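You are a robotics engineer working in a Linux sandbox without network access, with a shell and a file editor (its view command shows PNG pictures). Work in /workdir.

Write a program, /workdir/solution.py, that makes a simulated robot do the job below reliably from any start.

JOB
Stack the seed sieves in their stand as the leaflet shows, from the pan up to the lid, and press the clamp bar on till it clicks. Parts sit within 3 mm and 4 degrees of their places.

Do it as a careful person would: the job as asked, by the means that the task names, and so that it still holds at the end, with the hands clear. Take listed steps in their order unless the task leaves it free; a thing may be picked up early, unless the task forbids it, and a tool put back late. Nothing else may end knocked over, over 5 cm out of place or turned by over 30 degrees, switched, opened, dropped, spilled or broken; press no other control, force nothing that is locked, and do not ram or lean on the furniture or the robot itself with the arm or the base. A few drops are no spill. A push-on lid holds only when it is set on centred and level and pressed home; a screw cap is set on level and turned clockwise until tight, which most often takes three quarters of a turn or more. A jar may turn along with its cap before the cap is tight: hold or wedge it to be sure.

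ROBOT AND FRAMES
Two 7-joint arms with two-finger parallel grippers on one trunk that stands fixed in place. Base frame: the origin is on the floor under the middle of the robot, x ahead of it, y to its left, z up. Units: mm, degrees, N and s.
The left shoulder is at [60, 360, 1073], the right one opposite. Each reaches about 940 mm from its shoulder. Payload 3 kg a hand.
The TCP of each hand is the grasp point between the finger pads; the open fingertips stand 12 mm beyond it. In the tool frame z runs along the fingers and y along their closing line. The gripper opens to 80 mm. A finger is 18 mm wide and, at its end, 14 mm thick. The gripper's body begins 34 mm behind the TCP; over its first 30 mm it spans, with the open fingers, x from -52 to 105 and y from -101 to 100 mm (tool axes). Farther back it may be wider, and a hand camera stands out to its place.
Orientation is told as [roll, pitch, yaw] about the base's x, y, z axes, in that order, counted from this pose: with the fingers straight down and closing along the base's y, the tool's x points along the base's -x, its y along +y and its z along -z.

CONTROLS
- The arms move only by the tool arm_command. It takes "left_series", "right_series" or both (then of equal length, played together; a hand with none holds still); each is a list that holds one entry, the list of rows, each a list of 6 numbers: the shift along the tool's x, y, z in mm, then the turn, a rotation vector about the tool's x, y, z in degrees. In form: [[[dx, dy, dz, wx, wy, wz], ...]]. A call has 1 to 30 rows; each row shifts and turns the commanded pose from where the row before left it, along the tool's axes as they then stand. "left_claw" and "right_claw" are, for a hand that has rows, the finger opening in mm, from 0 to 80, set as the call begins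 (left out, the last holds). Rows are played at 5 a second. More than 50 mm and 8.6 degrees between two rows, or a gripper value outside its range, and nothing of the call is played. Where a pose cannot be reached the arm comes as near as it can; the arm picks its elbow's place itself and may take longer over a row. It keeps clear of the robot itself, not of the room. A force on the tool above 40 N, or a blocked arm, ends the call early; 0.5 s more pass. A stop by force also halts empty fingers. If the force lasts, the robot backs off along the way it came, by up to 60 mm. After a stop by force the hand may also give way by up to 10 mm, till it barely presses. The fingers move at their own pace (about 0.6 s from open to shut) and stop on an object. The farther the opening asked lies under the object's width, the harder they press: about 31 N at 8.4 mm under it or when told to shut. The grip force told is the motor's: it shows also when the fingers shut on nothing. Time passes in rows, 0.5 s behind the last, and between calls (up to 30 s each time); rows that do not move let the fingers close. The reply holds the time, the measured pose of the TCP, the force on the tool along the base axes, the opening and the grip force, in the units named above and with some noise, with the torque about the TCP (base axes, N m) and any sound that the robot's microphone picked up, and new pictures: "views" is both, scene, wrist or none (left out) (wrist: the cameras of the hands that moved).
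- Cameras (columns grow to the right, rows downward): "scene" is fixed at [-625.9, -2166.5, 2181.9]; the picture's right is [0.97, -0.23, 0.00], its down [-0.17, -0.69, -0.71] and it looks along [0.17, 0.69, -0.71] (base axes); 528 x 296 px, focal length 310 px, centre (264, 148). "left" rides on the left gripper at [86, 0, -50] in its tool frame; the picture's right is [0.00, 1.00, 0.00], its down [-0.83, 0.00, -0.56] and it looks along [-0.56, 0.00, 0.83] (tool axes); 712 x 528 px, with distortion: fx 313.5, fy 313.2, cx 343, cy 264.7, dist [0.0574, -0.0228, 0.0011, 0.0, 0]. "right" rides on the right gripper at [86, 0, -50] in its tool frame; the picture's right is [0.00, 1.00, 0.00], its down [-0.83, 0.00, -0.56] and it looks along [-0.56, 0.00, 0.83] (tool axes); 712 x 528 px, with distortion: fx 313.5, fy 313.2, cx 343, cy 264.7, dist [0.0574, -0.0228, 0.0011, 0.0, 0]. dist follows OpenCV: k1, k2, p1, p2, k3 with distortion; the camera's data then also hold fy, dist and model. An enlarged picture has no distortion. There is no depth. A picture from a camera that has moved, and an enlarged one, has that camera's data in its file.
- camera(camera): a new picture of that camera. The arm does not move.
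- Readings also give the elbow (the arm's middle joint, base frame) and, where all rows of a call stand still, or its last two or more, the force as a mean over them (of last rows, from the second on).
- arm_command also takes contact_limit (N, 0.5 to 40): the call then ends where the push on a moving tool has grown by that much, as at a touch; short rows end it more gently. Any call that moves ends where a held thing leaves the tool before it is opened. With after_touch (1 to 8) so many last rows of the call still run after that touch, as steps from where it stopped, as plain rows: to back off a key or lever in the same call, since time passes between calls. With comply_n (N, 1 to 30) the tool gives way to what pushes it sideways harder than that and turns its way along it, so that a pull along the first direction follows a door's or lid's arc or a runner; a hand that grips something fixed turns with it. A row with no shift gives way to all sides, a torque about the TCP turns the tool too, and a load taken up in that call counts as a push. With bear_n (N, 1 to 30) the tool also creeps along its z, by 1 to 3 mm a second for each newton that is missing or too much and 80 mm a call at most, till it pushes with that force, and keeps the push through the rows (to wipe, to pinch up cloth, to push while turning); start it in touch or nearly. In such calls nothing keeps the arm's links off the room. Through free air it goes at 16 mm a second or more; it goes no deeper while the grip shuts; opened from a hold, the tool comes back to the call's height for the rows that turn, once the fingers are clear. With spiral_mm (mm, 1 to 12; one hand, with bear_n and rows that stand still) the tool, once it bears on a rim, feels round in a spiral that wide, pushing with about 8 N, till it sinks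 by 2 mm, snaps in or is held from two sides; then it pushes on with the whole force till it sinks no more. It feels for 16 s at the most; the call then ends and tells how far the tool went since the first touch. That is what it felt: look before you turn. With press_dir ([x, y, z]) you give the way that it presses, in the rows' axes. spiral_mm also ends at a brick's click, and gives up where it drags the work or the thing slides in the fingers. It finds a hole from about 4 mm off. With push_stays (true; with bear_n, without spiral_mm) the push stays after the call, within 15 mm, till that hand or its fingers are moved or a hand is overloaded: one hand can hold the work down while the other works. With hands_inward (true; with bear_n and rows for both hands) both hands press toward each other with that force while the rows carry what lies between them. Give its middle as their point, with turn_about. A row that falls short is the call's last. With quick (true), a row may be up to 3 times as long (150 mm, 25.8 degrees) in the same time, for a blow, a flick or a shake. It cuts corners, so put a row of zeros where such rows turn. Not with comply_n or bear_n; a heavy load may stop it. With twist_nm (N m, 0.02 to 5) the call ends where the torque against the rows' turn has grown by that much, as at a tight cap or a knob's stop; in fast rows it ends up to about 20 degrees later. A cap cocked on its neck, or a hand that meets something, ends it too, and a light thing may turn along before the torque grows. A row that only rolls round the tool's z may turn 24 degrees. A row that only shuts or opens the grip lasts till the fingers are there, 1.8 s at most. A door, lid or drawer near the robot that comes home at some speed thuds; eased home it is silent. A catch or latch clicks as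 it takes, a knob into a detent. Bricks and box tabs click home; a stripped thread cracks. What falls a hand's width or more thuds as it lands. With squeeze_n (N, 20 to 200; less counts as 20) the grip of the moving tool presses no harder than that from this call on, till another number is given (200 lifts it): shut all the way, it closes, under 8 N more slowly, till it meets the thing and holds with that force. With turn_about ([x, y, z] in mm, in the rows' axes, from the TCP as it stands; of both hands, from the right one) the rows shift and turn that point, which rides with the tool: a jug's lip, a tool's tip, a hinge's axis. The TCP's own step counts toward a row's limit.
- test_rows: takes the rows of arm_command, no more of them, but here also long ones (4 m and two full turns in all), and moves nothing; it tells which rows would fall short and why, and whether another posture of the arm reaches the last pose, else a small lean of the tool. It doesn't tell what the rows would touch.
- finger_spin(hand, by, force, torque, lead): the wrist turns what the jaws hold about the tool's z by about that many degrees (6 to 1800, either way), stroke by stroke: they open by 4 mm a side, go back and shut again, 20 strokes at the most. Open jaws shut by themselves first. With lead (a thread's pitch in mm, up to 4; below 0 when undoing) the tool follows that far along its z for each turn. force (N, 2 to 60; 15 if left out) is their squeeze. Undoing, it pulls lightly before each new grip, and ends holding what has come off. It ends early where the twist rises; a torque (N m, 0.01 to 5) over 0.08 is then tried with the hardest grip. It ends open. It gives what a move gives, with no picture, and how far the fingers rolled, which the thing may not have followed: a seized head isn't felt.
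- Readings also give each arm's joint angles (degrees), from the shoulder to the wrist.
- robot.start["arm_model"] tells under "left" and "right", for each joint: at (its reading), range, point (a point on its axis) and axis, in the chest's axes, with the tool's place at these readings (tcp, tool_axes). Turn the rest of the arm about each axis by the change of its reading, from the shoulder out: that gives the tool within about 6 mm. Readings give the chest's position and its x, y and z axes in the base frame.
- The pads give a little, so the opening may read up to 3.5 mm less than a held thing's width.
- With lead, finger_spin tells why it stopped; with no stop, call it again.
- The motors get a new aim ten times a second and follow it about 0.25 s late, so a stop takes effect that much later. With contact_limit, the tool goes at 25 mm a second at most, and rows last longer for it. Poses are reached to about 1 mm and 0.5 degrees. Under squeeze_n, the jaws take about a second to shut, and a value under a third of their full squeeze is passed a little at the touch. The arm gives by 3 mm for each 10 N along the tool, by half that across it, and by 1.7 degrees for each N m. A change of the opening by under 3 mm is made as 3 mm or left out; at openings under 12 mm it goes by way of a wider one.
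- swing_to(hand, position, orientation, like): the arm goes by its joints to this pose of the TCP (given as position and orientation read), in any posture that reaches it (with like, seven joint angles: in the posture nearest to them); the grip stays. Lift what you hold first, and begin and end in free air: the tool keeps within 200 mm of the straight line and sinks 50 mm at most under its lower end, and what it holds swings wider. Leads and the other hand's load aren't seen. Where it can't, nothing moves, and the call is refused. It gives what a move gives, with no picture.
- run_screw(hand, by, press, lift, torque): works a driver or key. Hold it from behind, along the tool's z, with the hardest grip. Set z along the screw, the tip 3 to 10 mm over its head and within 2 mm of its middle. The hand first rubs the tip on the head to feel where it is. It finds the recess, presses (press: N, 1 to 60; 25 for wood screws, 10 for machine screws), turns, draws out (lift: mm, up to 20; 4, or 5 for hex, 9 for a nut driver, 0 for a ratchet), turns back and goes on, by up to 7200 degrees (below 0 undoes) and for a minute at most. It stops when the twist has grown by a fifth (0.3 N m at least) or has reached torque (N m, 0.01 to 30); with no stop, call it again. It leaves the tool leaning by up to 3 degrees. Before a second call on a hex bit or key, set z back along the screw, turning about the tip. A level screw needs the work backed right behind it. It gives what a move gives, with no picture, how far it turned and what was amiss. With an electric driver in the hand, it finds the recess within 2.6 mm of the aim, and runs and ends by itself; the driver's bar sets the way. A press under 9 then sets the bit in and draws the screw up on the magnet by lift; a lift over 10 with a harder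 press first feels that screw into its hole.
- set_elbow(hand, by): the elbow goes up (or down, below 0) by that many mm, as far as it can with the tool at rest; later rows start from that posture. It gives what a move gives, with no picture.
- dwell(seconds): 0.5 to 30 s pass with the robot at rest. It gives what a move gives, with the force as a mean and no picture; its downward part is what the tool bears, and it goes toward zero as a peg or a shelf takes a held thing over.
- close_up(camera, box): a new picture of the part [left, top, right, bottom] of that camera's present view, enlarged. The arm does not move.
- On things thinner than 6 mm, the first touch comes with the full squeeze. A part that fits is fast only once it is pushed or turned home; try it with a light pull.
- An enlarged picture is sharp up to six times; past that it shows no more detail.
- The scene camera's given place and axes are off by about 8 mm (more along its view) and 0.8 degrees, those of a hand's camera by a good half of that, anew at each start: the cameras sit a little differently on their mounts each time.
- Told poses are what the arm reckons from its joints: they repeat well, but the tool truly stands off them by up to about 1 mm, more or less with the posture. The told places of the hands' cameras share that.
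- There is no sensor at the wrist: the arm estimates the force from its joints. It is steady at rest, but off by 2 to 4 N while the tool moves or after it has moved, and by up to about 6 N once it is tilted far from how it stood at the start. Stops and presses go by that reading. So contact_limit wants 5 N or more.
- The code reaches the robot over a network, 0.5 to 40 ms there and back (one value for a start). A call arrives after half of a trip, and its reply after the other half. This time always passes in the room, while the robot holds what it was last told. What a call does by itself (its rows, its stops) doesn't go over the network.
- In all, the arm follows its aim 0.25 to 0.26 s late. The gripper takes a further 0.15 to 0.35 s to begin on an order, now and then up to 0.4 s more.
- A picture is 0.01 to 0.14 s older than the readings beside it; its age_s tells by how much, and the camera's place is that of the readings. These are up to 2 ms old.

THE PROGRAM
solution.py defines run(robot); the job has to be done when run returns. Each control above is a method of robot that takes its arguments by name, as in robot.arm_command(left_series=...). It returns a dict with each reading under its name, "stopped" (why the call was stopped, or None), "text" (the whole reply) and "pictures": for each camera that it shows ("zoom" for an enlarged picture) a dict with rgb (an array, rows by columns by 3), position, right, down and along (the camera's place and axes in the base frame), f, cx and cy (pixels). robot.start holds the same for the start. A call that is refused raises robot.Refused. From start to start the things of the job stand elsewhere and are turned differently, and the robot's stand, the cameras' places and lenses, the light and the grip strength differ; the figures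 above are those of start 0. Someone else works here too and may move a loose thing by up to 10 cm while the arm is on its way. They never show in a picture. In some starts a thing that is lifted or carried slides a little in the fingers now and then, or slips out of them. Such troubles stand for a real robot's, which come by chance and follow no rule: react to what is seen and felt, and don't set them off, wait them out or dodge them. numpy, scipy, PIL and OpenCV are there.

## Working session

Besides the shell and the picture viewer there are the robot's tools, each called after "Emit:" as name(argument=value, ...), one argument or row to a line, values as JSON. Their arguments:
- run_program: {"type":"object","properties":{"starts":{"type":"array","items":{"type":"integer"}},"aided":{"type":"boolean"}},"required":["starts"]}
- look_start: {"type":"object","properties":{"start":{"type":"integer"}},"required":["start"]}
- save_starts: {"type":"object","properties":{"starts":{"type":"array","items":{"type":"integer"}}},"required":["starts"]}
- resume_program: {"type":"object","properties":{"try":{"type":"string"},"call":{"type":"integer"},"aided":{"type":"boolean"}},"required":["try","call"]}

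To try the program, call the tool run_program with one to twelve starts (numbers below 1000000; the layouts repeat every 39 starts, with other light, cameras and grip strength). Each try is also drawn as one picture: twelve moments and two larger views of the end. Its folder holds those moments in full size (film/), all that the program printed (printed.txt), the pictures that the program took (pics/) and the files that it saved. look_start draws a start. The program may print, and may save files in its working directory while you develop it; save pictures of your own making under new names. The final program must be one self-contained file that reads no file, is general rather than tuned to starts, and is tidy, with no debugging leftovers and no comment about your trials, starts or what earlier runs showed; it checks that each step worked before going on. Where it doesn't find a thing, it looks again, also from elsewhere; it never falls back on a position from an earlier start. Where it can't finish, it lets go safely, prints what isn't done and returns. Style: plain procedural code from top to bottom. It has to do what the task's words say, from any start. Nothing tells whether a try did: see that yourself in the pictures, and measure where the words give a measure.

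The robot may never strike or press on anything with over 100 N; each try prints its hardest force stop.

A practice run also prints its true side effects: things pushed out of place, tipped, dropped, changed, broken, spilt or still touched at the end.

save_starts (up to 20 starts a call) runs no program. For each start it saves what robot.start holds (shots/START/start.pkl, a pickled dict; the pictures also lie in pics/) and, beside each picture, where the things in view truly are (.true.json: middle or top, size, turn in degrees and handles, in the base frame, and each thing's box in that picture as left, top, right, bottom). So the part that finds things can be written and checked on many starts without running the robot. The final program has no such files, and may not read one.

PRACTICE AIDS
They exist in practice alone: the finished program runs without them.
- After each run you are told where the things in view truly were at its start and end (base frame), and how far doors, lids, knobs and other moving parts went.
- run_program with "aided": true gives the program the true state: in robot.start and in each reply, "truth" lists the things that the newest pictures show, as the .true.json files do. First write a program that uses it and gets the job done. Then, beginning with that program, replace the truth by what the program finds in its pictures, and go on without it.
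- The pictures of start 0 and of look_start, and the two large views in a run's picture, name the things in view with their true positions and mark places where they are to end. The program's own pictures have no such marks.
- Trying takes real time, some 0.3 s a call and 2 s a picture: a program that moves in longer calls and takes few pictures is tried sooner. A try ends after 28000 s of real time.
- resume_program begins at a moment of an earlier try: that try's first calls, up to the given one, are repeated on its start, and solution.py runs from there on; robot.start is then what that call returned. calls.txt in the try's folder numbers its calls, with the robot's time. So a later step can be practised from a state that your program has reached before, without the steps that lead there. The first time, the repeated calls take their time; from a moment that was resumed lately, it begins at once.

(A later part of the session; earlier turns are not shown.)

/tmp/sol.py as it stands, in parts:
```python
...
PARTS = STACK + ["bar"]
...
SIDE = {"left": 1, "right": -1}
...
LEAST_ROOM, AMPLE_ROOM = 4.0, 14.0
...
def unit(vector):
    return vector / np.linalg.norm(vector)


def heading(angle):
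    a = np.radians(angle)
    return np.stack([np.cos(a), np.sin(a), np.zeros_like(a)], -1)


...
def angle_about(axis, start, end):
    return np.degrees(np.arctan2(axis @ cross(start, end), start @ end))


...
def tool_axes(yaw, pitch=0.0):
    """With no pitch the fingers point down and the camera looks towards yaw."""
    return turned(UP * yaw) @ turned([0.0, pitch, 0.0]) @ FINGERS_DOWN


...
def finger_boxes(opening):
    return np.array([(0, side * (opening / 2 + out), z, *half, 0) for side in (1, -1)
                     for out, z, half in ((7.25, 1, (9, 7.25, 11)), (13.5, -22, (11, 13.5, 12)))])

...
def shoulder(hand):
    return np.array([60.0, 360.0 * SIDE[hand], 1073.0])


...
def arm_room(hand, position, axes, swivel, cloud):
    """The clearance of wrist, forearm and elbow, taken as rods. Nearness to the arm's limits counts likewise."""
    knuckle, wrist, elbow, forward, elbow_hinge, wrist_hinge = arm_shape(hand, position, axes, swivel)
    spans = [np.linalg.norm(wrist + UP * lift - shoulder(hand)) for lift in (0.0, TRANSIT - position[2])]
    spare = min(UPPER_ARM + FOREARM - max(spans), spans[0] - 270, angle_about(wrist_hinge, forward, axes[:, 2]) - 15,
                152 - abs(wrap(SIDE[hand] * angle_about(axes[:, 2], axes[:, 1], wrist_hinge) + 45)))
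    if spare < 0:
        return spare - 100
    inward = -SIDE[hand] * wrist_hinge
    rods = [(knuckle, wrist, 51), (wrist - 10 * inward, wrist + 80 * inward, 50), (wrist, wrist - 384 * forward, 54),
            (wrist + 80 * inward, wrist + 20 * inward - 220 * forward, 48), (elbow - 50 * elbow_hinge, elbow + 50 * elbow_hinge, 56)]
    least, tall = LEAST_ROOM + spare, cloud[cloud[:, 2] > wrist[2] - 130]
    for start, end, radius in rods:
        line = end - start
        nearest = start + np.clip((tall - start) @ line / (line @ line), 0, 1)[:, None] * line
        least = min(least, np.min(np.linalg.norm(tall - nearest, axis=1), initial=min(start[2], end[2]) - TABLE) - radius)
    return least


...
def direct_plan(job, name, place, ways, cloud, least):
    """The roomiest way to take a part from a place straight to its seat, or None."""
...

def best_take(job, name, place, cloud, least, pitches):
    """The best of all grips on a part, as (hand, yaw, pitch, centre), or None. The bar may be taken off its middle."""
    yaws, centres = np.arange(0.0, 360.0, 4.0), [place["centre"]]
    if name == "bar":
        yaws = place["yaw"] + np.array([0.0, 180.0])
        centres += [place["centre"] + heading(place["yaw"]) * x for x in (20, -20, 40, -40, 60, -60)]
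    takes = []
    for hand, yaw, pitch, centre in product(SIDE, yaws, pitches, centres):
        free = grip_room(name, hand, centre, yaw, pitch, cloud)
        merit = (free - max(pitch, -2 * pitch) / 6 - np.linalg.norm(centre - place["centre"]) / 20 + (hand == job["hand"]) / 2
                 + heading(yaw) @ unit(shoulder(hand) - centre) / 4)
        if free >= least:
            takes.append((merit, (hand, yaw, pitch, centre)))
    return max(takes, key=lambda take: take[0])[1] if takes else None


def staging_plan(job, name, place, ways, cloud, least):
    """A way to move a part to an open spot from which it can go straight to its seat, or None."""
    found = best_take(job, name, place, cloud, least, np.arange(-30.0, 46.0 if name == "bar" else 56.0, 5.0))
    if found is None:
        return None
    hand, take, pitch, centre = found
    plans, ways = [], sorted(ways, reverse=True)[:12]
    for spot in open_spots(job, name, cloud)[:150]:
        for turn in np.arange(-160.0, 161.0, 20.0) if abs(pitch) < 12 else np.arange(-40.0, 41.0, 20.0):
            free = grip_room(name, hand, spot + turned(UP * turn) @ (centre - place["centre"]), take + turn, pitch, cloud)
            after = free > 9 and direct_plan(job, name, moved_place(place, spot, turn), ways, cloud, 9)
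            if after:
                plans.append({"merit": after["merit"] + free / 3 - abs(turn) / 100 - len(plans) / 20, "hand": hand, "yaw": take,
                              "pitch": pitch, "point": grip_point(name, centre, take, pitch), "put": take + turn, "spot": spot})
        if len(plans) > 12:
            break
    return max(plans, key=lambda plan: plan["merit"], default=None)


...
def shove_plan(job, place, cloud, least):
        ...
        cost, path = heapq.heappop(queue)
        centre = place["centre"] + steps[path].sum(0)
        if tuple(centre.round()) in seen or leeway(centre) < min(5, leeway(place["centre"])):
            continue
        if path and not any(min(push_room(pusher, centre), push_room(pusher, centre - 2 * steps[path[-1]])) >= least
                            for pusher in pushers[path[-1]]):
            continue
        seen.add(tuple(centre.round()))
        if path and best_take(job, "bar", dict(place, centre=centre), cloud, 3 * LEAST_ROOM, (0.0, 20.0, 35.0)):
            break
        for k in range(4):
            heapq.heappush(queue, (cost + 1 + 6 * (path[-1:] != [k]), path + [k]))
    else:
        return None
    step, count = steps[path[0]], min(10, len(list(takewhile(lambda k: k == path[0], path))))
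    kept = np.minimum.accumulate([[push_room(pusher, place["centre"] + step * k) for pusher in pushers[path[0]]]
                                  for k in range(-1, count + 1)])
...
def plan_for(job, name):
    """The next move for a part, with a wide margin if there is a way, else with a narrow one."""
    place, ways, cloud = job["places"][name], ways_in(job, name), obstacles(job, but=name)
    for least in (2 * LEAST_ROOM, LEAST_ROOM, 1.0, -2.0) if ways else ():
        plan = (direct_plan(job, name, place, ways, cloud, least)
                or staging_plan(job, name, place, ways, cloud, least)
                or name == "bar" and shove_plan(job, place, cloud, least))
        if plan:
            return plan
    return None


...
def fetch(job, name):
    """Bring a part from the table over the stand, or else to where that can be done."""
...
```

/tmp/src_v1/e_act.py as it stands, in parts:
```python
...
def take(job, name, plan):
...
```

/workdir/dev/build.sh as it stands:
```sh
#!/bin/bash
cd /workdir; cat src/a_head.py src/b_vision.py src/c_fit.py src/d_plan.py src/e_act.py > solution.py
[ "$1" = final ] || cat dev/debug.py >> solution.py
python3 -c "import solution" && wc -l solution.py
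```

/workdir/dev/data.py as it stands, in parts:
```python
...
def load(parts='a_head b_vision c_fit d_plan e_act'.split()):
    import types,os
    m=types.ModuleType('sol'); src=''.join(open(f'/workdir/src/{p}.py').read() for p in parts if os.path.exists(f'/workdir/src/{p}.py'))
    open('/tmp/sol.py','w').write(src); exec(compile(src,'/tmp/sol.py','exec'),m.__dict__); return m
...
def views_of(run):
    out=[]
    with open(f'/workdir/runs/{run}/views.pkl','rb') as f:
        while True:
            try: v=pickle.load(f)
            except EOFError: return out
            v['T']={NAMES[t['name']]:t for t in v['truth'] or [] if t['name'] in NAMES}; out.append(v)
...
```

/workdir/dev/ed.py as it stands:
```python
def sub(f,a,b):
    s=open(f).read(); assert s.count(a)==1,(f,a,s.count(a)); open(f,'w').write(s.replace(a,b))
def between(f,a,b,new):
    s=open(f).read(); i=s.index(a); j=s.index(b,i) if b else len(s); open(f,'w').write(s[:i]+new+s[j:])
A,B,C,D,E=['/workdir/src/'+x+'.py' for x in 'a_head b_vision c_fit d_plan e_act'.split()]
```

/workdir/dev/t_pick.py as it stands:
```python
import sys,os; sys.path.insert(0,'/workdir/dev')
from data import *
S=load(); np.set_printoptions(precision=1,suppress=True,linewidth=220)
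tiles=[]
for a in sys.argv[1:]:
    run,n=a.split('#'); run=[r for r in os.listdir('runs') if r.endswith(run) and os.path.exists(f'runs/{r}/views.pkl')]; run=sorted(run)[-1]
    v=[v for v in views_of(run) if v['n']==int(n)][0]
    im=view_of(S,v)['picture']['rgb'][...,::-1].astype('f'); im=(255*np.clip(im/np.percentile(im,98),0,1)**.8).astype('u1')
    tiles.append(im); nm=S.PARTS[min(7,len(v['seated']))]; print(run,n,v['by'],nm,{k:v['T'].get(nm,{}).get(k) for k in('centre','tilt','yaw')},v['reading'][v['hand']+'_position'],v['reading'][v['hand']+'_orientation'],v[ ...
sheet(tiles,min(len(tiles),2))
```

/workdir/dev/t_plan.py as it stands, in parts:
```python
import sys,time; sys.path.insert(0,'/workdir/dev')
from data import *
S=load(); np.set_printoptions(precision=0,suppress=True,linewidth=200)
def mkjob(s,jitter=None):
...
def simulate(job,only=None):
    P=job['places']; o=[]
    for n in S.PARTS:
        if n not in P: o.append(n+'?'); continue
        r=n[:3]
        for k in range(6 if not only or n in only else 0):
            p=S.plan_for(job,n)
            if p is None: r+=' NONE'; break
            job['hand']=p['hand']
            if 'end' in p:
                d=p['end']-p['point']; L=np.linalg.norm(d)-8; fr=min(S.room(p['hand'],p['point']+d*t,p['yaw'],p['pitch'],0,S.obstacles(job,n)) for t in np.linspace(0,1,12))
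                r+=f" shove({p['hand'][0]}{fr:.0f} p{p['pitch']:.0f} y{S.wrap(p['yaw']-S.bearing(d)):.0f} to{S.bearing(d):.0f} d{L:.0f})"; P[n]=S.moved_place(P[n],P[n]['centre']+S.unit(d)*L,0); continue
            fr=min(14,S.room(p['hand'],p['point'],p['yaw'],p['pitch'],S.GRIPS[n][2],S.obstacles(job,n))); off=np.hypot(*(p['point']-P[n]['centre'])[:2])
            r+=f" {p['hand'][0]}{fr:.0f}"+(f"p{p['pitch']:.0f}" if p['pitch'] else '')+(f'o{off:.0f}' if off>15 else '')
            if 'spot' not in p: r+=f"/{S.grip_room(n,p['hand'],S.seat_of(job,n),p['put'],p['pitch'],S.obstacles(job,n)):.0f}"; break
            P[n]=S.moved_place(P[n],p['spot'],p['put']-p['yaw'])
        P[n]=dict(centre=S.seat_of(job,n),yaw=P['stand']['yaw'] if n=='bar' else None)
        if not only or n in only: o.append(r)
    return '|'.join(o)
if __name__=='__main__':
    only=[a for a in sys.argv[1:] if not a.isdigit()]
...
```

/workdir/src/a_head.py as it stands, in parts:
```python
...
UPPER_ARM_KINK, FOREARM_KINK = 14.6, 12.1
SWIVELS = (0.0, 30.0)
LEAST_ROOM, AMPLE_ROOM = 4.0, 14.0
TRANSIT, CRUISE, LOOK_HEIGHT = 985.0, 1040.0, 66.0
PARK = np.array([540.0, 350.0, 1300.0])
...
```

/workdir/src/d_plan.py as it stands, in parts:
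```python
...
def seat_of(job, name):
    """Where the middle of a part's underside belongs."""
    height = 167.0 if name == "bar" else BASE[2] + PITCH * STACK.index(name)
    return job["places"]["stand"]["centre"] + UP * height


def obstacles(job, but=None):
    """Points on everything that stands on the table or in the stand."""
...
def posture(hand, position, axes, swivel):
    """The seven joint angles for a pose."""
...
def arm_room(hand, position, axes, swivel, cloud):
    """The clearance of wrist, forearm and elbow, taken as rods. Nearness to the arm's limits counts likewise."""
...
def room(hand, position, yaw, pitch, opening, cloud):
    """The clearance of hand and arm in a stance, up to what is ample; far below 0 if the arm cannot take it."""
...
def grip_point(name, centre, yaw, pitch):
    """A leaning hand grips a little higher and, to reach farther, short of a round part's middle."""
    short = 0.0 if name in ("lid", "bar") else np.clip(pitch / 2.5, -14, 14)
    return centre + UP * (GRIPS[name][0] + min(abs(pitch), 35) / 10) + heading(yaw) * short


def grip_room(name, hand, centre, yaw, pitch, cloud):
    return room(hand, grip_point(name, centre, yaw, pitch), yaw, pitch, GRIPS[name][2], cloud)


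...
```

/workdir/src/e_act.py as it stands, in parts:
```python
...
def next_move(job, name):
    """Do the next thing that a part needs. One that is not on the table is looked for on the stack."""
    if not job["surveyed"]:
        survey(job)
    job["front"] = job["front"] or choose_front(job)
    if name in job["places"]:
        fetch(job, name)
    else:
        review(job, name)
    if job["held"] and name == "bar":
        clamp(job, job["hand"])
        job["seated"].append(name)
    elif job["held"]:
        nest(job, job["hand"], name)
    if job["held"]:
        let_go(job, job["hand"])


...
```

```bash
cd /workdir && cat > /tmp/t1.py <<'E'
import sys; sys.path.insert(0,'/workdir/dev')
from t_plan import *
job=mkjob(3); n='pan'; cloud=S.obstacles(job,n)
for hand in S.SIDE:
  for yaw in np.arange(-87,273,15.):
    p=S.grip_point(n,S.seat_of(job,n),yaw,0); ax=S.tool_axes(yaw,0)
    print(hand,yaw,round(S.room(hand,p,yaw,0,72,cloud),1),[round(S.arm_room(hand,p,ax,sw,cloud),1) for sw in (0,30)],np.array(S.posture(hand,p,ax,0)))
job=mkjob(38); n='orange'; P=job['places']
for m in S.PARTS[:S.PARTS.index(n)]: P.pop(m); job['seated'].append(m)
cloud=S.obstacles(job,n)
r=[(round(S.grip_room(n,h,P[n]['centre'],y,p,cloud),1),h,y,p) for h in S.SIDE for y in np.arange(0,360,2.) for p in np.arange(-36,56,2.)]
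print(sorted(r,reverse=True)[:20])
E
python3 /tmp/t1.py; diff <(sed -n '/^def room/,/^def grip_point/p' /tmp/src_v2/d_plan.py) /dev/null | head -60
```

```text
left -87.0 -100.0 [np.float64(-102.0), np.float64(21.1)] [ 56.  20.   0. 147.   0.  13. -31.]
left -72.0 -100.0 [np.float64(-102.0), np.float64(21.1)] [ 56.  20.   0. 147.   0.  13. -16.]
left -57.0 -100.0 [np.float64(-102.0), np.float64(21.1)] [ 56.  20.   0. 147.   0.  13.  -1.]
left -42.0 -100.0 [np.float64(-102.0), np.float64(21.1)] [ 56.  20.   0. 147.   0.  13.  14.]
left -27.0 -100.0 [np.float64(-102.0), np.float64(21.1)] [ 56.  20.   0. 147.   0.  13.  29.]
left -12.0 -100.0 [np.float64(-102.0), np.float64(21.1)] [ 56.  20.   0. 147.   0.  13.  44.]
left 3.0 -100.0 [np.float64(-102.0), np.float64(21.1)] [ 56.  20.   0. 147.   0.  13.  59.]
left 18.0 -100.0 [np.float64(-102.0), np.float64(21.1)] [ 56.  20.   0. 147.   0.  13.  74.]
left 33.0 -100.0 [np.float64(-102.0), np.float64(21.1)] [ 56.  20.   0. 147.   0.  13.  89.]
left 48.0 -100.0 [np.float64(-102.0), np.float64(21.1)] [ 56.  20.   0. 147.   0.  13. 104.]
left 63.0 -100.0 [np.float64(-112.2), np.float64(21.1)] [ 56.  20.   0. 147.   0.  13. 119.]
left 78.0 -100.0 [np.float64(-127.2), np.float64(21.1)] [ 56.  20.   0. 147.   0.  13. 134.]
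left 93.0 -100.0 [np.float64(-113.8), np.float64(7.2)] [  56.   20.    0.  147.    0.   13. -211.]
left 108.0 -100.0 [np.float64(-102.0), np.float64(-111.8)] [  56.   20.    0.  147.    0.   13. -196.]
left 123.0 -100.0 [np.float64(-102.0), np.float64(-126.8)] [  56.   20.    0.  147.    0.   13. -181.]
left 138.0 -100.0 [np.float64(-102.0), np.float64(-114.2)] [  56.   20.    0.  147.    0.   13. -166.]
left 153.0 -100.0 [np.float64(-102.0), np.float64(4.8)] [  56.   20.    0.  147.    0.   13. -151.]
left 168.0 -100.0 [np.float64(-102.0), np.float64(19.8)] [  56.   20.    0.  147.    0.   13. -136.]
left 183.0 -100.0 [np.float64(-102.0), np.float64(21.1)] [  56.   20.    0.  147.    0.   13. -121.]
left 198.0 -100.0 [np.float64(-102.0), np.float64(21.1)] [  56.   20.    0.  147.    0.   13. -106.]
left 213.0 -100.0 [np.float64(-102.0), np.float64(21.1)] [ 56.  20.   0. 147.   0.  13. -91.]
left 228.0 -100.0 [np.float64(-102.0), np.float64(21.1)] [ 56.  20.   0. 147.   0.  13. -76.]
left 243.0 -100.0 [np.float64(-102.0), np.float64(21.1)] [ 56.  20.   0. 147.   0.  13. -61.]
left 258.0 -100.0 [np.float64(-102.0), np.float64(21.1)] [ 56.  20.   0. 147.   0.  13. -46.]
right -87.0 -100.0 [np.float64(-120.9), np.float64(15.3)] [  55.   19.   -0.  149.   -0.   12. -218.]
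right -72.0 -100.0 [np.float64(-120.1), np.float64(20.7)] [ 55.  19.  -0. 149.  -0.  12. 127.]
right -57.0 -100.0 [np.float64(-105.1), np.float64(20.7)] [ 55.  19.  -0. 149.  -0.  12. 112.]
right -42.0 -100.0 [np.float64(-103.1), np.float64(20.7)] [ 55.  19.  -0. 149.  -0.  12.  97.]
right -27.0 -100.0 [np.float64(-103.1), np.float64(20.7)] [ 55.  19.  -0. 149.  -0.  12.  82.]
right -12.0 -100.0 [np.float64(-103.1), np.float64(20.7)] [ 55.  19.  -0. 149.  -0.  12.  67.]
right 3.0 -100.0 [np.float64(-103.1), np.float64(20.7)] [ 55.  19.  -0. 149.  -0.  12.  52.]
right 18.0 -100.0 [np.float64(-103.1), np.float64(20.7)] [ 55.  19.  -0. 149.  -0.  12.  37.]
right 33.0 -100.0 [np.float64(-103.1), np.float64(20.7)] [ 55.  19.  -0. 149.  -0.  12.  22.]
right 48.0 -100.0 [np.float64(-103.1), np.float64(20.7)] [ 55.  19.  -0. 149.  -0.  12.   7.]
right 63.0 -100.0 [np.float64(-103.1), np.float64(20.7)] [ 55.  19.  -0. 149.  -0.  12.  -8.]
right 78.0 -100.0 [np.float64(-103.1), np.float64(20.7)] [ 55.  19.  -0. 149.  -0.  12. -23.]
right 93.0 -100.0 [np.float64(-103.1), np.float64(20.7)] [ 55.  19.  -0. 149.  -0.  12. -38.]
right 108.0 -100.0 [np.float64(-103.1), np.float64(20.7)] [ 55.  19.  -0. 149.  -0.  12. -53.]
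right 123.0 -100.0 [np.float64(-103.1), np.float64(20.7)] [ 55.  19.  -0. 149.  -0.  12. -68.]
right 138.0 -100.0 [np.float64(-103.1), np.float64(20.7)] [ 55.  19.  -0. 149.  -0.  12. -83.]
right 153.0 -100.0 [np.float64(-103.1), np.float64(20.7)] [ 55.  19.  -0. 149.  -0.  12. -98.]
right 168.0 -100.0 [np.float64(-103.1), np.float64(20.7)] [  55.   19.   -0.  149.   -0.   12. -113.]
right 183.0 -100.0 [np.float64(-103.1), np.float64(20.7)] [  55.   19.   -0.  149.   -0.   12. -128.]
right 198.0 -100.0 [np.float64(-103.1), np.float64(11.7)] [  55.   19.   -0.  149.   -0.   12. -143.]
right 213.0 -100.0 [np.float64(-103.1), np.float64(-107.3)] [  55.   19.   -0.  149.   -0.   12. -158.]
right 228.0 -100.0 [np.float64(-103.1), np.float64(-122.3)] [  55.   19.   -0.  149.   -0.   12. -173.]
right 243.0 -100.0 [np.float64(-103.1), np.float64(-118.7)] [  55.   19.   -0.  149.   -0.   12. -188.]
right 258.0 -100.0 [np.float64(-105.9), np.float64(-103.7)] [  55.   19.   -0.  149.   -0.   12. -203.]
[(np.float64(-1.6), 'right', np.float64(26.0), np.float64(-30.0)), (np.float64(-2.8), 'right', np.float64(26.0), np.float64(-32.0)), (np.float64(-2.9), 'right', np.float64(30.0), np.float64(-32.0)), (np.float64(-3.0), 'right', np.float64(26.0), np.float64(-24.0)), (np.float64(-3.3), 'right', np.float64(28.0), np.float64(-32.0)), (np.float64(-3.5), 'right', np.float64(30.0), np.float64(-30.0)), (np.float64(-3.5), 'right', np.float64(24.0), np.float64(-32.0)), (np.float64(-3.6), 'right', np.float64(26.0), np.float64(-28.0)), (np.float64(-4.0), 'right', np.float64(30.0), np.float64(-24.0)), (np.float64(-4.7), 'right', np.float64(202.0), np.float64(24.0)), (np.float64(-4.7), 'right', np.float64(22.0), np.float64(-24.0)), (np.float64(-6.4), 'right', np.float64(42.0), np.float64(-28.0)), (np.float64(-6.6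), 'right', np.float64(200.0), np.float64(24.0)), (np.float64(-9.2), 'right', np.float64(44.0), np.float64(-28.0)), (np.float64(-11.9), 'right', np.float64(42.0), np.float64(-26.0)), (np.float64(-21.1), 'right', np.float64(44.0), np.float64(-26.0)), (-100.0, 'right', np.float64(358.0), np.float64(54.0)), (-100.0, 'right', np.float64(358.0), np.float64(52.0)), (-100.0, 'right', np.float64(358.0), np.float64(50.0)), (-100.0, 'right', np.float64(358.0), np.float64(48.0))]
1,22d0
< def room(hand, position, yaw, pitch, opening, cloud):
<     """The clearance of hand and forearm in a pose; below 0 if the arm cannot take that pose."""
<     axes = tool_axes(yaw, pitch)
<     rods, spare = arm_links(hand, position, axes)
<     spare = min(spare, 150 - abs(wrist_turn(hand, position, yaw)))
<     if spare < 0:
<         return spare - 100
<     least = min(50.0, LEAST_ROOM + spare)
<     local = (cloud[np.linalg.norm(cloud - position, axis=1) < 240] - position) @ axes
<     for middle, half, rounding in HAND + finger_boxes(opening):
<         out = np.maximum(np.abs(local - middle) - half, 0)
<         flat = np.maximum(np.hypot(out[:, 0], out[:, 1]) - rounding, 0)
<         least = np.min(np.hypot(flat, out[:, 2]), initial=least)
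<     tall = cloud[cloud[:, 2] > rods[0][1][2] - 130]
<     for start, end, radius in rods:
<         line = end - start
<         nearest = start + np.clip((tall - start) @ line / (line @ line), 0, 1)[:, None] * line
<         least = np.min(np.linalg.norm(tall - nearest, axis=1) - radius, initial=least)
<     return least
< 
< 
< def grip_point(name, centre, yaw, pitch):
```

```bash
cd /workdir && cat > /tmp/t1.py <<'E'
import sys; sys.path.insert(0,'/workdir/dev')
from t_plan import *
import glob
st=pickle.load(open(sorted(glob.glob('shots/*/start.pkl'))[0],'rb'))
for j in st['arm_model']['left']['joints'] if 'joints' in st['arm_model']['left'] else st['arm_model']['left']: print(j)
job=mkjob(38); n='orange'; P=job['places']
for m in S.PARTS[:S.PARTS.index(n)]: P.pop(m); job['seated'].append(m)
cloud=S.obstacles(job,n)
for y,p in ((33,-28),(26,-30),(33,-20),(33,-35)):
    pt=S.grip_point(n,P[n]['centre'],y,p); ax=S.tool_axes(y,p)
    print(y,p,S.room('right',pt,y,p,72,cloud),[S.arm_room('right',pt,ax,sw,cloud) for sw in (0,30)],np.array(S.posture('right',pt,ax,0)))
E
python3 /tmp/t1.py
```

```text
at
range
point
axis
slides
tcp
tool_axes
33 -28 -100.0 [np.float64(-8.458409497375783), np.float64(4.960033409205018)] [ 22.  78.   0.  45.  11.  29. -20.]
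26 -30 -1.6258370385046024 [np.float64(-1.1680262203490344), np.float64(-0.6660844740047764)] [22. 77. -0. 50.  5. 23. -8.]
33 -20 -100.0 [np.float64(-109.42372830267675), np.float64(-110.20868525455126)] [ 21.  87.   0.  27.   5.  47. -15.]
33 -35 -100.0 [np.float64(-9.802052629630175), np.float64(-5.57011572102261)] [ 22.  75.   0.  55.  21.  17. -29.]
```

View /workdir/view/m.png

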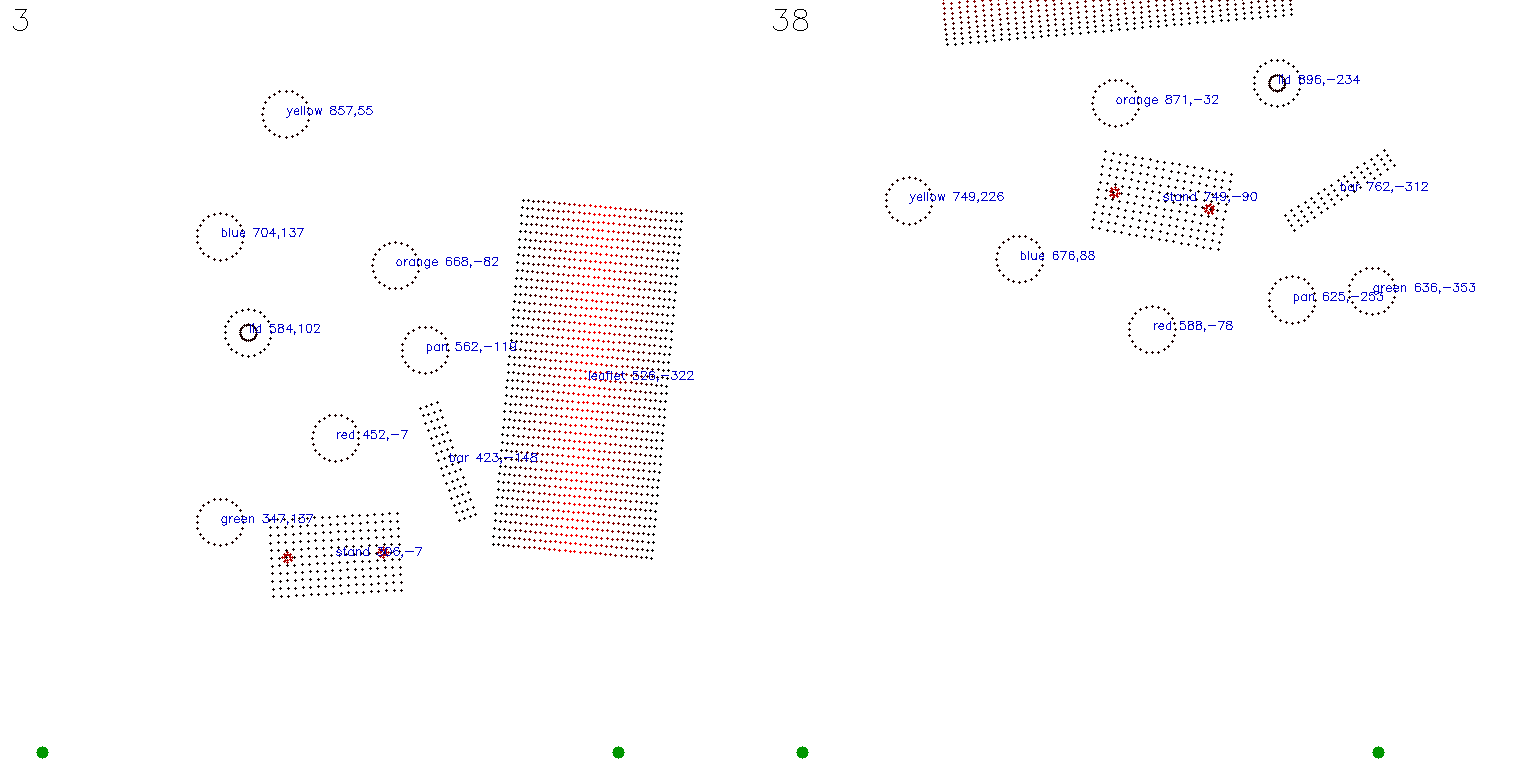

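```bash
cd /workdir && cat > /tmp/t1.py <<'E'
import sys; sys.path.insert(0,'/workdir/dev')
from t_plan import *
import glob
st=pickle.load(open(sorted(glob.glob('shots/*/start.pkl'))[0],'rb'))
print(st['arm_model']['left']['range'])
job=mkjob(38); n='orange'; P=job['places']
for m in S.PARTS[:S.PARTS.index(n)]: P.pop(m); job['seated'].append(m)
cloud=S.obstacles(job,n)
def hr(hand,position,yaw,pitch,opening,cloud):
    axes, boxes = S.tool_axes(yaw, pitch), np.vstack([S.HAND, S.finger_boxes(opening)])
    local = (cloud - position) @ axes * [1, S.SIDE[hand], 1]
    out = np.abs(local[:, None] - boxes[:, :3]) - boxes[:, 3:6]
    flat = np.linalg.norm(np.maximum(out[..., :2], 0), axis=-1) + np.minimum(out[..., :2].max(-1), 0) - boxes[:, 6]
    gaps = np.hypot(np.maximum(flat, 0), np.maximum(out[..., 2], 0)) + np.minimum(np.maximum(flat, out[..., 2]), 0)
    i,j=np.unravel_index(gaps.argmin(),gaps.shape); return round(gaps.min(),1),j,cloud[i]
for y,p in ((33,-28),(30,-28),(28,-28),(26,-30),(22,-28),(40,-28),(44,-28)):
    pt=S.grip_point(n,P[n]['centre'],y,p); ax=S.tool_axes(y,p)
    print(y,p,hr('right',pt,y,p,72,cloud),[round(S.arm_room('right',pt,ax,sw,cloud),1) for sw in (0,30,50,-30)],np.array(S.posture('right',pt,ax,0)))
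E
python3 /tmp/t1.py
```

```text
[[-164.0, 164.0], [-99.0, 99.0], [-164.0, 164.0], [6.0, 174.0], [-164.0, 164.0], [-33.0, 179.0], [-209.0, 119.0]]
33 -28 (np.float64(-8.3), np.int64(3), array([777., -98., 781.])) [np.float64(-8.5), np.float64(5.0), np.float64(5.5), np.float64(-30.9)] [ 22.  78.   0.  45.  11.  29. -20.]
30 -28 (np.float64(-6.2), np.int64(3), array([778., -90., 781.])) [np.float64(-6.6), np.float64(2.8), np.float64(1.7), np.float64(-29.5)] [ 22.  78.  -0.  46.   8.  28. -15.]
28 -28 (np.float64(-4.5), np.int64(4), array([777., -82., 823.])) [np.float64(-5.6), np.float64(0.3), np.float64(-0.8), np.float64(-28.5)] [ 22.  78.  -0.  46.   6.  28. -11.]
26 -30 (np.float64(-1.6), np.int64(4), array([774., -76., 823.])) [np.float64(-1.2), np.float64(-0.7), np.float64(-1.6), np.float64(-27.2)] [22. 77. -0. 50.  5. 23. -8.]
22 -28 (np.float64(-4.9), np.int64(3), array([770., -69., 781.])) [np.float64(-4.3), np.float64(-7.5), np.float64(-8.6), np.float64(-25.3)] [22. 78.  0. 47. -0. 27.  0.]
40 -28 (np.float64(-6.9), np.int64(3), array([ 770., -111.,  781.])) [np.float64(-14.3), np.float64(-3.8), np.float64(-3.4), np.float64(-34.4)] [ 21.  80.  -0.  43.  17.  32. -31.]
44 -28 (np.float64(-2.7), np.int64(8), array([764., -27., 875.])) [np.float64(-18.6), np.float64(-9.2), np.float64(-9.0), np.float64(-36.7)] [ 21.  81.   0.  40.  19.  35. -37.]
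```

```bash
cd /workdir && PYTHONPATH=dev python3 - <<'E'
from ed import *
sub(D,'''angle_about(wrist_hinge, forward, axes[:, 2]) - 15,
''','''100 - abs(angle_about(forward, wrist_hinge, elbow_hinge)),
''')
between(D,"def best_take(","def staging_plan",'''def takes(job, name, place, cloud, least):
    """All grips on a part, the upright ones first: (merit, hand, yaw, pitch, centre). The bar may be taken off its middle."""
    yaws, centres = np.arange(0.0, 360.0, 4.0), [place["centre"]]
    if name == "bar":
        yaws = place["yaw"] + np.array([0.0, 180.0])
        centres += [place["centre"] + heading(place["yaw"]) * x for x in (20, -20, 40, -40, 60, -60)]
    pitches = sorted(np.arange(-30.0, 46.0 if name == "bar" else 56.0, 5.0), key=abs)
    for pitch, hand, yaw, centre in product(pitches, SIDE, yaws, centres):
        free = grip_room(name, hand, centre, yaw, pitch, cloud)
        if free >= least:
            yield (free - max(pitch, -2 * pitch) / 6 - np.linalg.norm(centre - place["centre"]) / 20 + (hand == job["hand"]) / 2
                   + heading(yaw) @ unit(shoulder(hand) - centre) / 4, hand, yaw, pitch, centre)


def hemmed_in(job, name):
    """Whether a part can be taken now, but no longer when those before it are on the stack."""
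    then = dict(job, seated=PARTS[:PARTS.index(name)])
    later, now = [any(takes(job, name, job["places"][name], obstacles(state, but=name), LEAST_ROOM / 2)) for state in (then, job)]
    return now and not later


''')
sub(D,'''    found = best_take(job, name, place, cloud, least, np.arange(-30.0, 46.0 if name == "bar" else 56.0, 5.0))
''','''    found = max(takes(job, name, place, cloud, least), key=lambda take: take[0], default=None)
''')
sub(D,"    hand, take, pitch, centre = found","    _, hand, take, pitch, centre = found")
sub(D,'''best_take(job, "bar", dict(place, centre=centre), cloud, 3 * LEAST_ROOM, (0.0, 20.0, 35.0))''','''any(takes(job, "bar", dict(place, centre=centre), cloud, 3 * LEAST_ROOM))''')
sub(D,'''(direct_plan(job, name, place, ways, cloud, least)
''','''(name == PARTS[len(job["seated"])] and direct_plan(job, name, place, ways, cloud, least)
''')
E
python3 - <<'E'
s=open('/workdir/dev/t_plan.py').read()
s=s.replace('''    for n in S.PARTS:
        if n not in P: o.append(n+'?'); continue
''','''    early=[n for n in S.PARTS if n in P and S.hemmed_in(job,n)]
    for i,n in enumerate(early+S.PARTS):
        if n not in P: o.append(n+'?'); job['seated'].append(n); continue
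''')
s=s.replace('''p['put']-p['yaw'])
''','''p['put']-p['yaw'])
            if i<len(early): break
        if i<len(early): o.append('EARLY '+r); continue
        job['seated'].append(n)
''')
open('/workdir/dev/t_plan.py','w').write(s)
E
(timeout 560 python3 dev/t_plan.py 38 34 28 3 5 > /tmp/p1.txt 2>&1 &) ; timeout 560 python3 dev/t_plan.py 11; cat /tmp/p1.txt
python3 - <<'E'
import sys; sys.path.insert(0,'/workdir/dev')
from data import *
V=views_of('015_start96')
for v in V:
    t=v['T'].get('red')
    if t and t['tilt']>10: print(v['n'],v['by'],v['hand']); last=t
print(last)
E
```

```text
11 pan r14/10|blu r14p5 r14/9|gre r9/9|yel r14p30 r14/9|ora r14/9|red r14/9|lid r14/7|bar shove(l4 p0 y-85 to15 d20) r1p25o60 r14/13 115
38 EARLY ora r2p-25|pan r14/10|blu r14/5|gre r14/9|yel l14 r14/9|ora r14/9|red r14/9|lid r14p35 r14/7|bar r14/13 23
34 pan r14/10|blu r11/9|gre r14/9|yel NONE|ora r14/9|red r10/9|lid r14/7|bar r14o60 r14/13 19
28 pan r14/10|blu l14p5 l14/9|gre l12/9|yel r14/9|ora r14p10 r14/9|red r14/9|lid?|bar shove(l10 p0 y180 to95 d30) l11o20 l14/13 13
3 pan r14/10|blu l14/9|gre l9/8|yel l14p20 l14/9|ora l14/9|red l14/9|lid l14/7|bar l14p15o60 l14/13 6
5 pan r14/10|blu l14/9|gre l14/9|yel r14p25 r14/9|ora r9/9|red r14p10 r14/9|lid r10/7|bar shove(r11 p0 y-180 to106 d20) r14o60 r13/13 13
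284 ['next_move', 'survey'] left
286 ['next_move', 'survey'] left
288 ['next_move', 'survey'] left
292 ['next_move', 'survey'] right
294 ['next_move', 'survey'] right
296 ['next_move', 'survey'] right
298 ['next_move', 'survey'] right
300 ['next_move', 'survey'] right
302 ['next_move', 'survey'] right
305 ['next_move', 'survey'] left
307 ['next_move', 'survey'] left
309 ['next_move', 'survey'] left
314 ['approach', 'inspect'] left
318 ['next_move', 'survey'] left
320 ['next_move', 'survey'] left
322 ['next_move', 'survey'] left
325 ['next_move', 'survey'] right
327 ['next_move', 'survey'] right
329 ['next_move', 'survey'] right
335 ['approach', 'inspect'] left
339 ['next_move', 'survey'] left
341 ['next_move', 'survey'] left
343 ['next_move', 'survey'] left
346 ['next_move', 'survey'] right
348 ['next_move', 'survey'] right
350 ['next_move', 'survey'] right
356 ['approach', 'inspect'] left
360 ['next_move', 'survey'] left
362 ['next_move', 'survey'] left
364 ['next_move', 'survey'] left
367 ['next_move', 'survey'] right
369 ['next_move', 'survey'] right
371 ['next_move', 'survey'] right
377 ['approach', 'inspect'] left
381 ['next_move', 'survey'] left
383 ['next_move', 'survey'] left
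385 ['next_move', 'survey'] left
388 ['next_move', 'survey'] right
390 ['next_move', 'survey'] right
392 ['next_move', 'survey'] right
398 ['approach', 'inspect'] left
402 ['next_move', 'survey'] left
404 ['next_move', 'survey'] left
406 ['next_move', 'survey'] left
409 ['next_move', 'survey'] right
411 ['next_move', 'survey'] right
413 ['next_move', 'survey'] right
415 ['next_move', 'survey'] right
417 ['next_move', 'survey'] right
419 ['next_move', 'survey'] right
422 ['next_move', 'survey'] left
424 ['next_move', 'survey'] left
426 ['next_move', 'survey'] left
431 ['approach', 'inspect'] left
435 ['next_move', 'survey'] left
437 ['next_move', 'survey'] left
439 ['next_move', 'survey'] left
442 ['next_move', 'survey'] right
444 ['next_move', 'survey'] right
446 ['next_move', 'survey'] right
452 ['approach', 'inspect'] left
456 ['next_move', 'survey'] left
458 ['next_move', 'survey'] left
460 ['next_move', 'survey'] left
463 ['next_move', 'survey'] right
465 ['next_move', 'survey'] right
467 ['next_move', 'survey'] right
469 ['next_move', 'survey'] right
471 ['next_move', 'survey'] right
473 ['next_move', 'survey'] right
476 ['next_move', 'survey'] left
478 ['next_move', 'survey'] left
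480 ['next_move', 'survey'] left
485 ['approach', 'inspect'] left
489 ['next_move', 'survey'] left
491 ['next_move', 'survey'] left
493 ['next_move', 'survey'] left
496 ['next_move', 'survey'] right
498 ['next_move', 'survey'] right
500 ['next_move', 'survey'] right
506 ['approach', 'inspect'] left
510 ['next_move', 'survey'] left
512 ['next_move', 'survey'] left
514 ['next_move', 'survey'] left
517 ['next_move', 'survey'] right
519 ['next_move', 'survey'] right
521 ['next_move', 'survey'] right
527 ['approach', 'inspect'] left
531 ['next_move', 'survey'] left
533 ['next_move', 'survey'] left
535 ['next_move', 'survey'] left
538 ['next_move', 'survey'] right
540 ['next_move', 'survey'] right
542 ['next_move', 'survey'] right
544 ['next_move', 'survey'] right
546 ['next_move', 'survey'] right
548 ['next_move', 'survey'] right
551 ['next_move', 'survey'] left
553 ['next_move', 'survey'] left
555 ['next_move', 'survey'] left
560 ['approach', 'inspect'] left
564 ['next_move', 'survey'] left
566 ['next_move', 'survey'] left
568 ['next_move', 'survey'] left
571 ['next_move', 'survey'] right
573 ['next_move', 'survey'] right
575 ['next_move', 'survey'] right
577 ['next_move', 'survey'] right
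579 ['next_move', 'survey'] right
581 ['next_move', 'survey'] right
584 ['next_move', 'survey'] left
586 ['next_move', 'survey'] left
588 ['next_move', 'survey'] left
593 ['approach', 'inspect'] left
597 ['next_move', 'survey'] left
599 ['next_move', 'survey'] left
601 ['next_move', 'survey'] left
604 ['next_move', 'survey'] right
606 ['next_move', 'survey'] right
608 ['next_move', 'survey'] right
610 ['next_move', 'survey'] right
612 ['next_move', 'survey'] right
614 ['next_move', 'survey'] right
617 ['next_move', 'survey'] left
619 ['next_move', 'survey'] left
621 ['next_move', 'survey'] left
626 ['approach', 'inspect'] left
{'name': 'red sieve', 'centre': [715.0, 83.0, 769.0], 'size': [59.0, 59.0, 27.0], 'yaw': 168.0, 'tilt': 90, 'foot_top_z': [735.0, 804.0]}
```

```bash
cd /workdir && PYTHONPATH=dev python3 - <<'E'
from ed import *
sub(D,'''100 - abs(angle_about(forward, wrist_hinge, elbow_hinge)),
''','''150 - abs(angle_about(forward, wrist_hinge, elbow_hinge)),
''')
sub(D,'''def takes(job, name, place, cloud, least):''','''def takes(job, name, place, cloud, least, pitches=PITCHES):''')
sub(D,'''    pitches = sorted(np.arange(-30.0, 46.0 if name == "bar" else 56.0, 5.0), key=abs)
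''','')
sub(D,'''cloud, 3 * LEAST_ROOM))''','''cloud, 3 * LEAST_ROOM, (0.0, 20.0, 35.0)))''')
sub(A,'''SWIVELS = (0.0, 30.0)
''','''SWIVELS = (0.0, 30.0)
PITCHES = sorted(np.arange(-30.0, 56.0, 5.0), key=abs)
''')
E
cat > /tmp/t1.py <<'E'
import sys; sys.path.insert(0,'/workdir/dev')
from t_plan import *
job=mkjob(34); n='yellow'; P=job['places']
for m in S.PARTS[:S.PARTS.index(n)]: P.pop(m); job['seated'].append(m)
cloud=S.obstacles(job,n)
r=[(round(S.grip_room(n,h,P[n]['centre'],y,p,cloud),1),h,y,p) for h in S.SIDE for y in np.arange(0,360,2.) for p in np.arange(-36,60,2.)]
for f,h,y,p in sorted(r,reverse=True)[:10]:
    pt=S.grip_point(n,P[n]['centre'],y,p); ax=S.tool_axes(y,p)
    print(f,h,y,p,[round(S.arm_room(h,pt,ax,sw,cloud),1) for sw in (0,30,50,-30)],np.array(S.posture(h,pt,ax,30)))
E
python3 /tmp/t1.py; python3 dev/t_plan.py 34 3 38;  python3 dev/t_pick.py start96#314 start96#335
```

```text
3.4 right 232.0 52.0 [np.float64(-22.0), np.float64(3.4), np.float64(-11.3), np.float64(-38.4)] [ 29.  85. -29.  42.  94.  37.  95.]
3.1 right 232.0 58.0 [np.float64(-19.7), np.float64(3.1), np.float64(-13.6), np.float64(-37.4)] [ 29.  85. -29.  42. 108.  38.  83.]
2.9 right 232.0 54.0 [np.float64(-20.8), np.float64(2.9), np.float64(-12.2), np.float64(-38.2)] [ 29.  85. -29.  42.  98.  38.  91.]
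2.6 right 232.0 56.0 [np.float64(-20.1), np.float64(2.6), np.float64(-12.9), np.float64(-37.9)] [ 29.  85. -29.  43. 103.  38.  88.]
2.0 right 232.0 50.0 [np.float64(-23.7), np.float64(2.0), np.float64(-10.4), np.float64(-38.6)] [ 29.  85. -29.  41.  90.  37.  99.]
1.4 right 230.0 48.0 [np.float64(-100.2), np.float64(1.4), np.float64(-13.1), np.float64(-105.7)] [ 29.  85. -29.  42.  85.  35. 104.]
0.7 right 42.0 -36.0 [np.float64(-27.0), np.float64(0.7), np.float64(-11.1), np.float64(-39.1)] [ 29.  86. -29.  38.  60.  34. -47.]
0.3 right 232.0 48.0 [np.float64(-25.8), np.float64(0.3), np.float64(-9.4), np.float64(-103.6)] [ 28.  85. -29.  41.  85.  37. 104.]
0.1 right 230.0 50.0 [np.float64(-19.4), np.float64(0.1), np.float64(-14.2), np.float64(-100.6)] [ 29.  85. -29.  43.  90.  35. 100.]
-0.1 right 40.0 -36.0 [np.float64(-23.3), np.float64(-0.1), np.float64(-13.4), np.float64(-39.1)] [ 30.  85. -29.  39.  60.  33. -46.]
34 pan r14/10|blu r11/9|gre r14/9|yel r2p50 r14/9|ora r14/9|red r10/9|lid r14/7|bar r14o60 r14/13 12
3 pan r14/10|blu l14/9|gre l9/8|yel l14p20 l14/9|ora l14/9|red l14/9|lid l14/7|bar l14p15o60 l14/13 5
38 EARLY ora r2p-25|pan r14/10|blu r14/5|gre r14/9|yel l14 r14/9|ora r14/9|red r14/9|lid r14p35 r14/7|bar r14/13 19
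015_start96 314 ['approach', 'inspect'] red {'centre': [715.0, 83.0, 769.0], 'tilt': 90, 'yaw': 168.0} [718.9, 94.8, 830.1] [0.1, 0.1, -69.8] 71.6
015_start96 335 ['approach', 'inspect'] red {'centre': [715.0, 83.0, 769.0], 'tilt': 90, 'yaw': 168.0} [721.1, 95.9, 830.3] [0.4, 0.0, -79.9] 71.6
```

View /workdir/view/m.png

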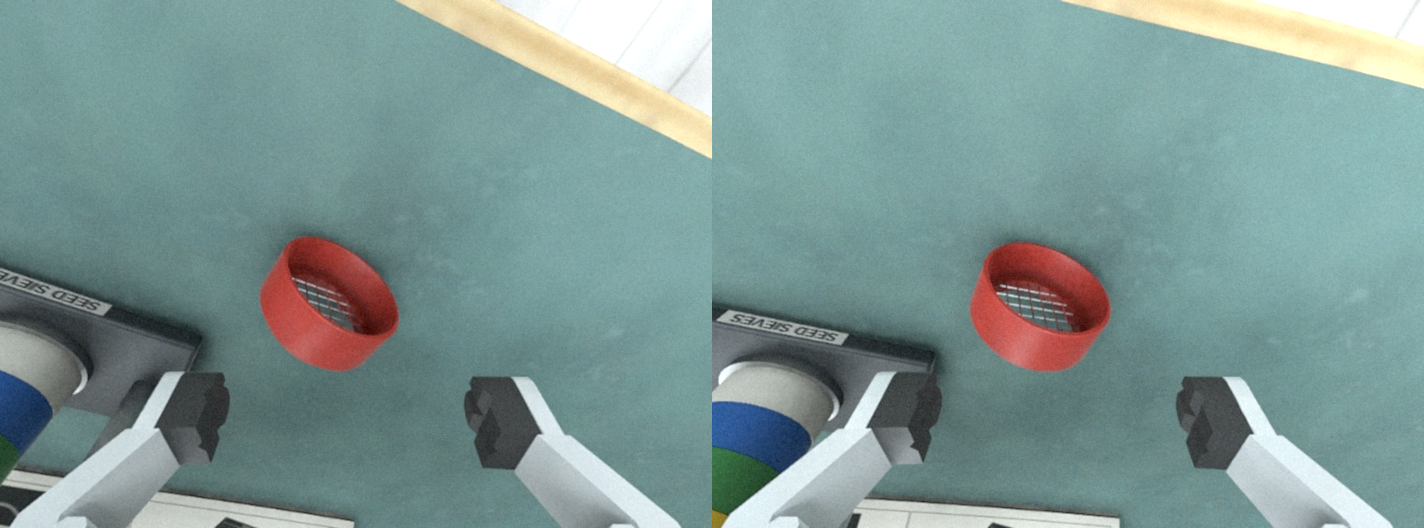

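```bash
cd /workdir && PYTHONPATH=dev python3 - <<'E'
from ed import *
sub(E,'''    if name in job["places"]:
        fetch(job, name)
''','''    early = [part for part in PARTS if part in job["places"] and hemmed_in(job, part)]
    if early:
        fetch(job, early[0])
    elif name in job["places"]:
        fetch(job, name)
''')
sub(D,'''    later, now = [any(takes(job, name, job["places"][name], obstacles(state, but=name), LEAST_ROOM / 2)) for state in (then, job)]
    return now and not later
''','''    later, now = [any(takes(job, name, job["places"][name], obstacles(state, but=name), 1.0)) for state in (then, job)]
    return now and not later
''')
E
dev/build.sh
```

```text
1232 solution.py
```

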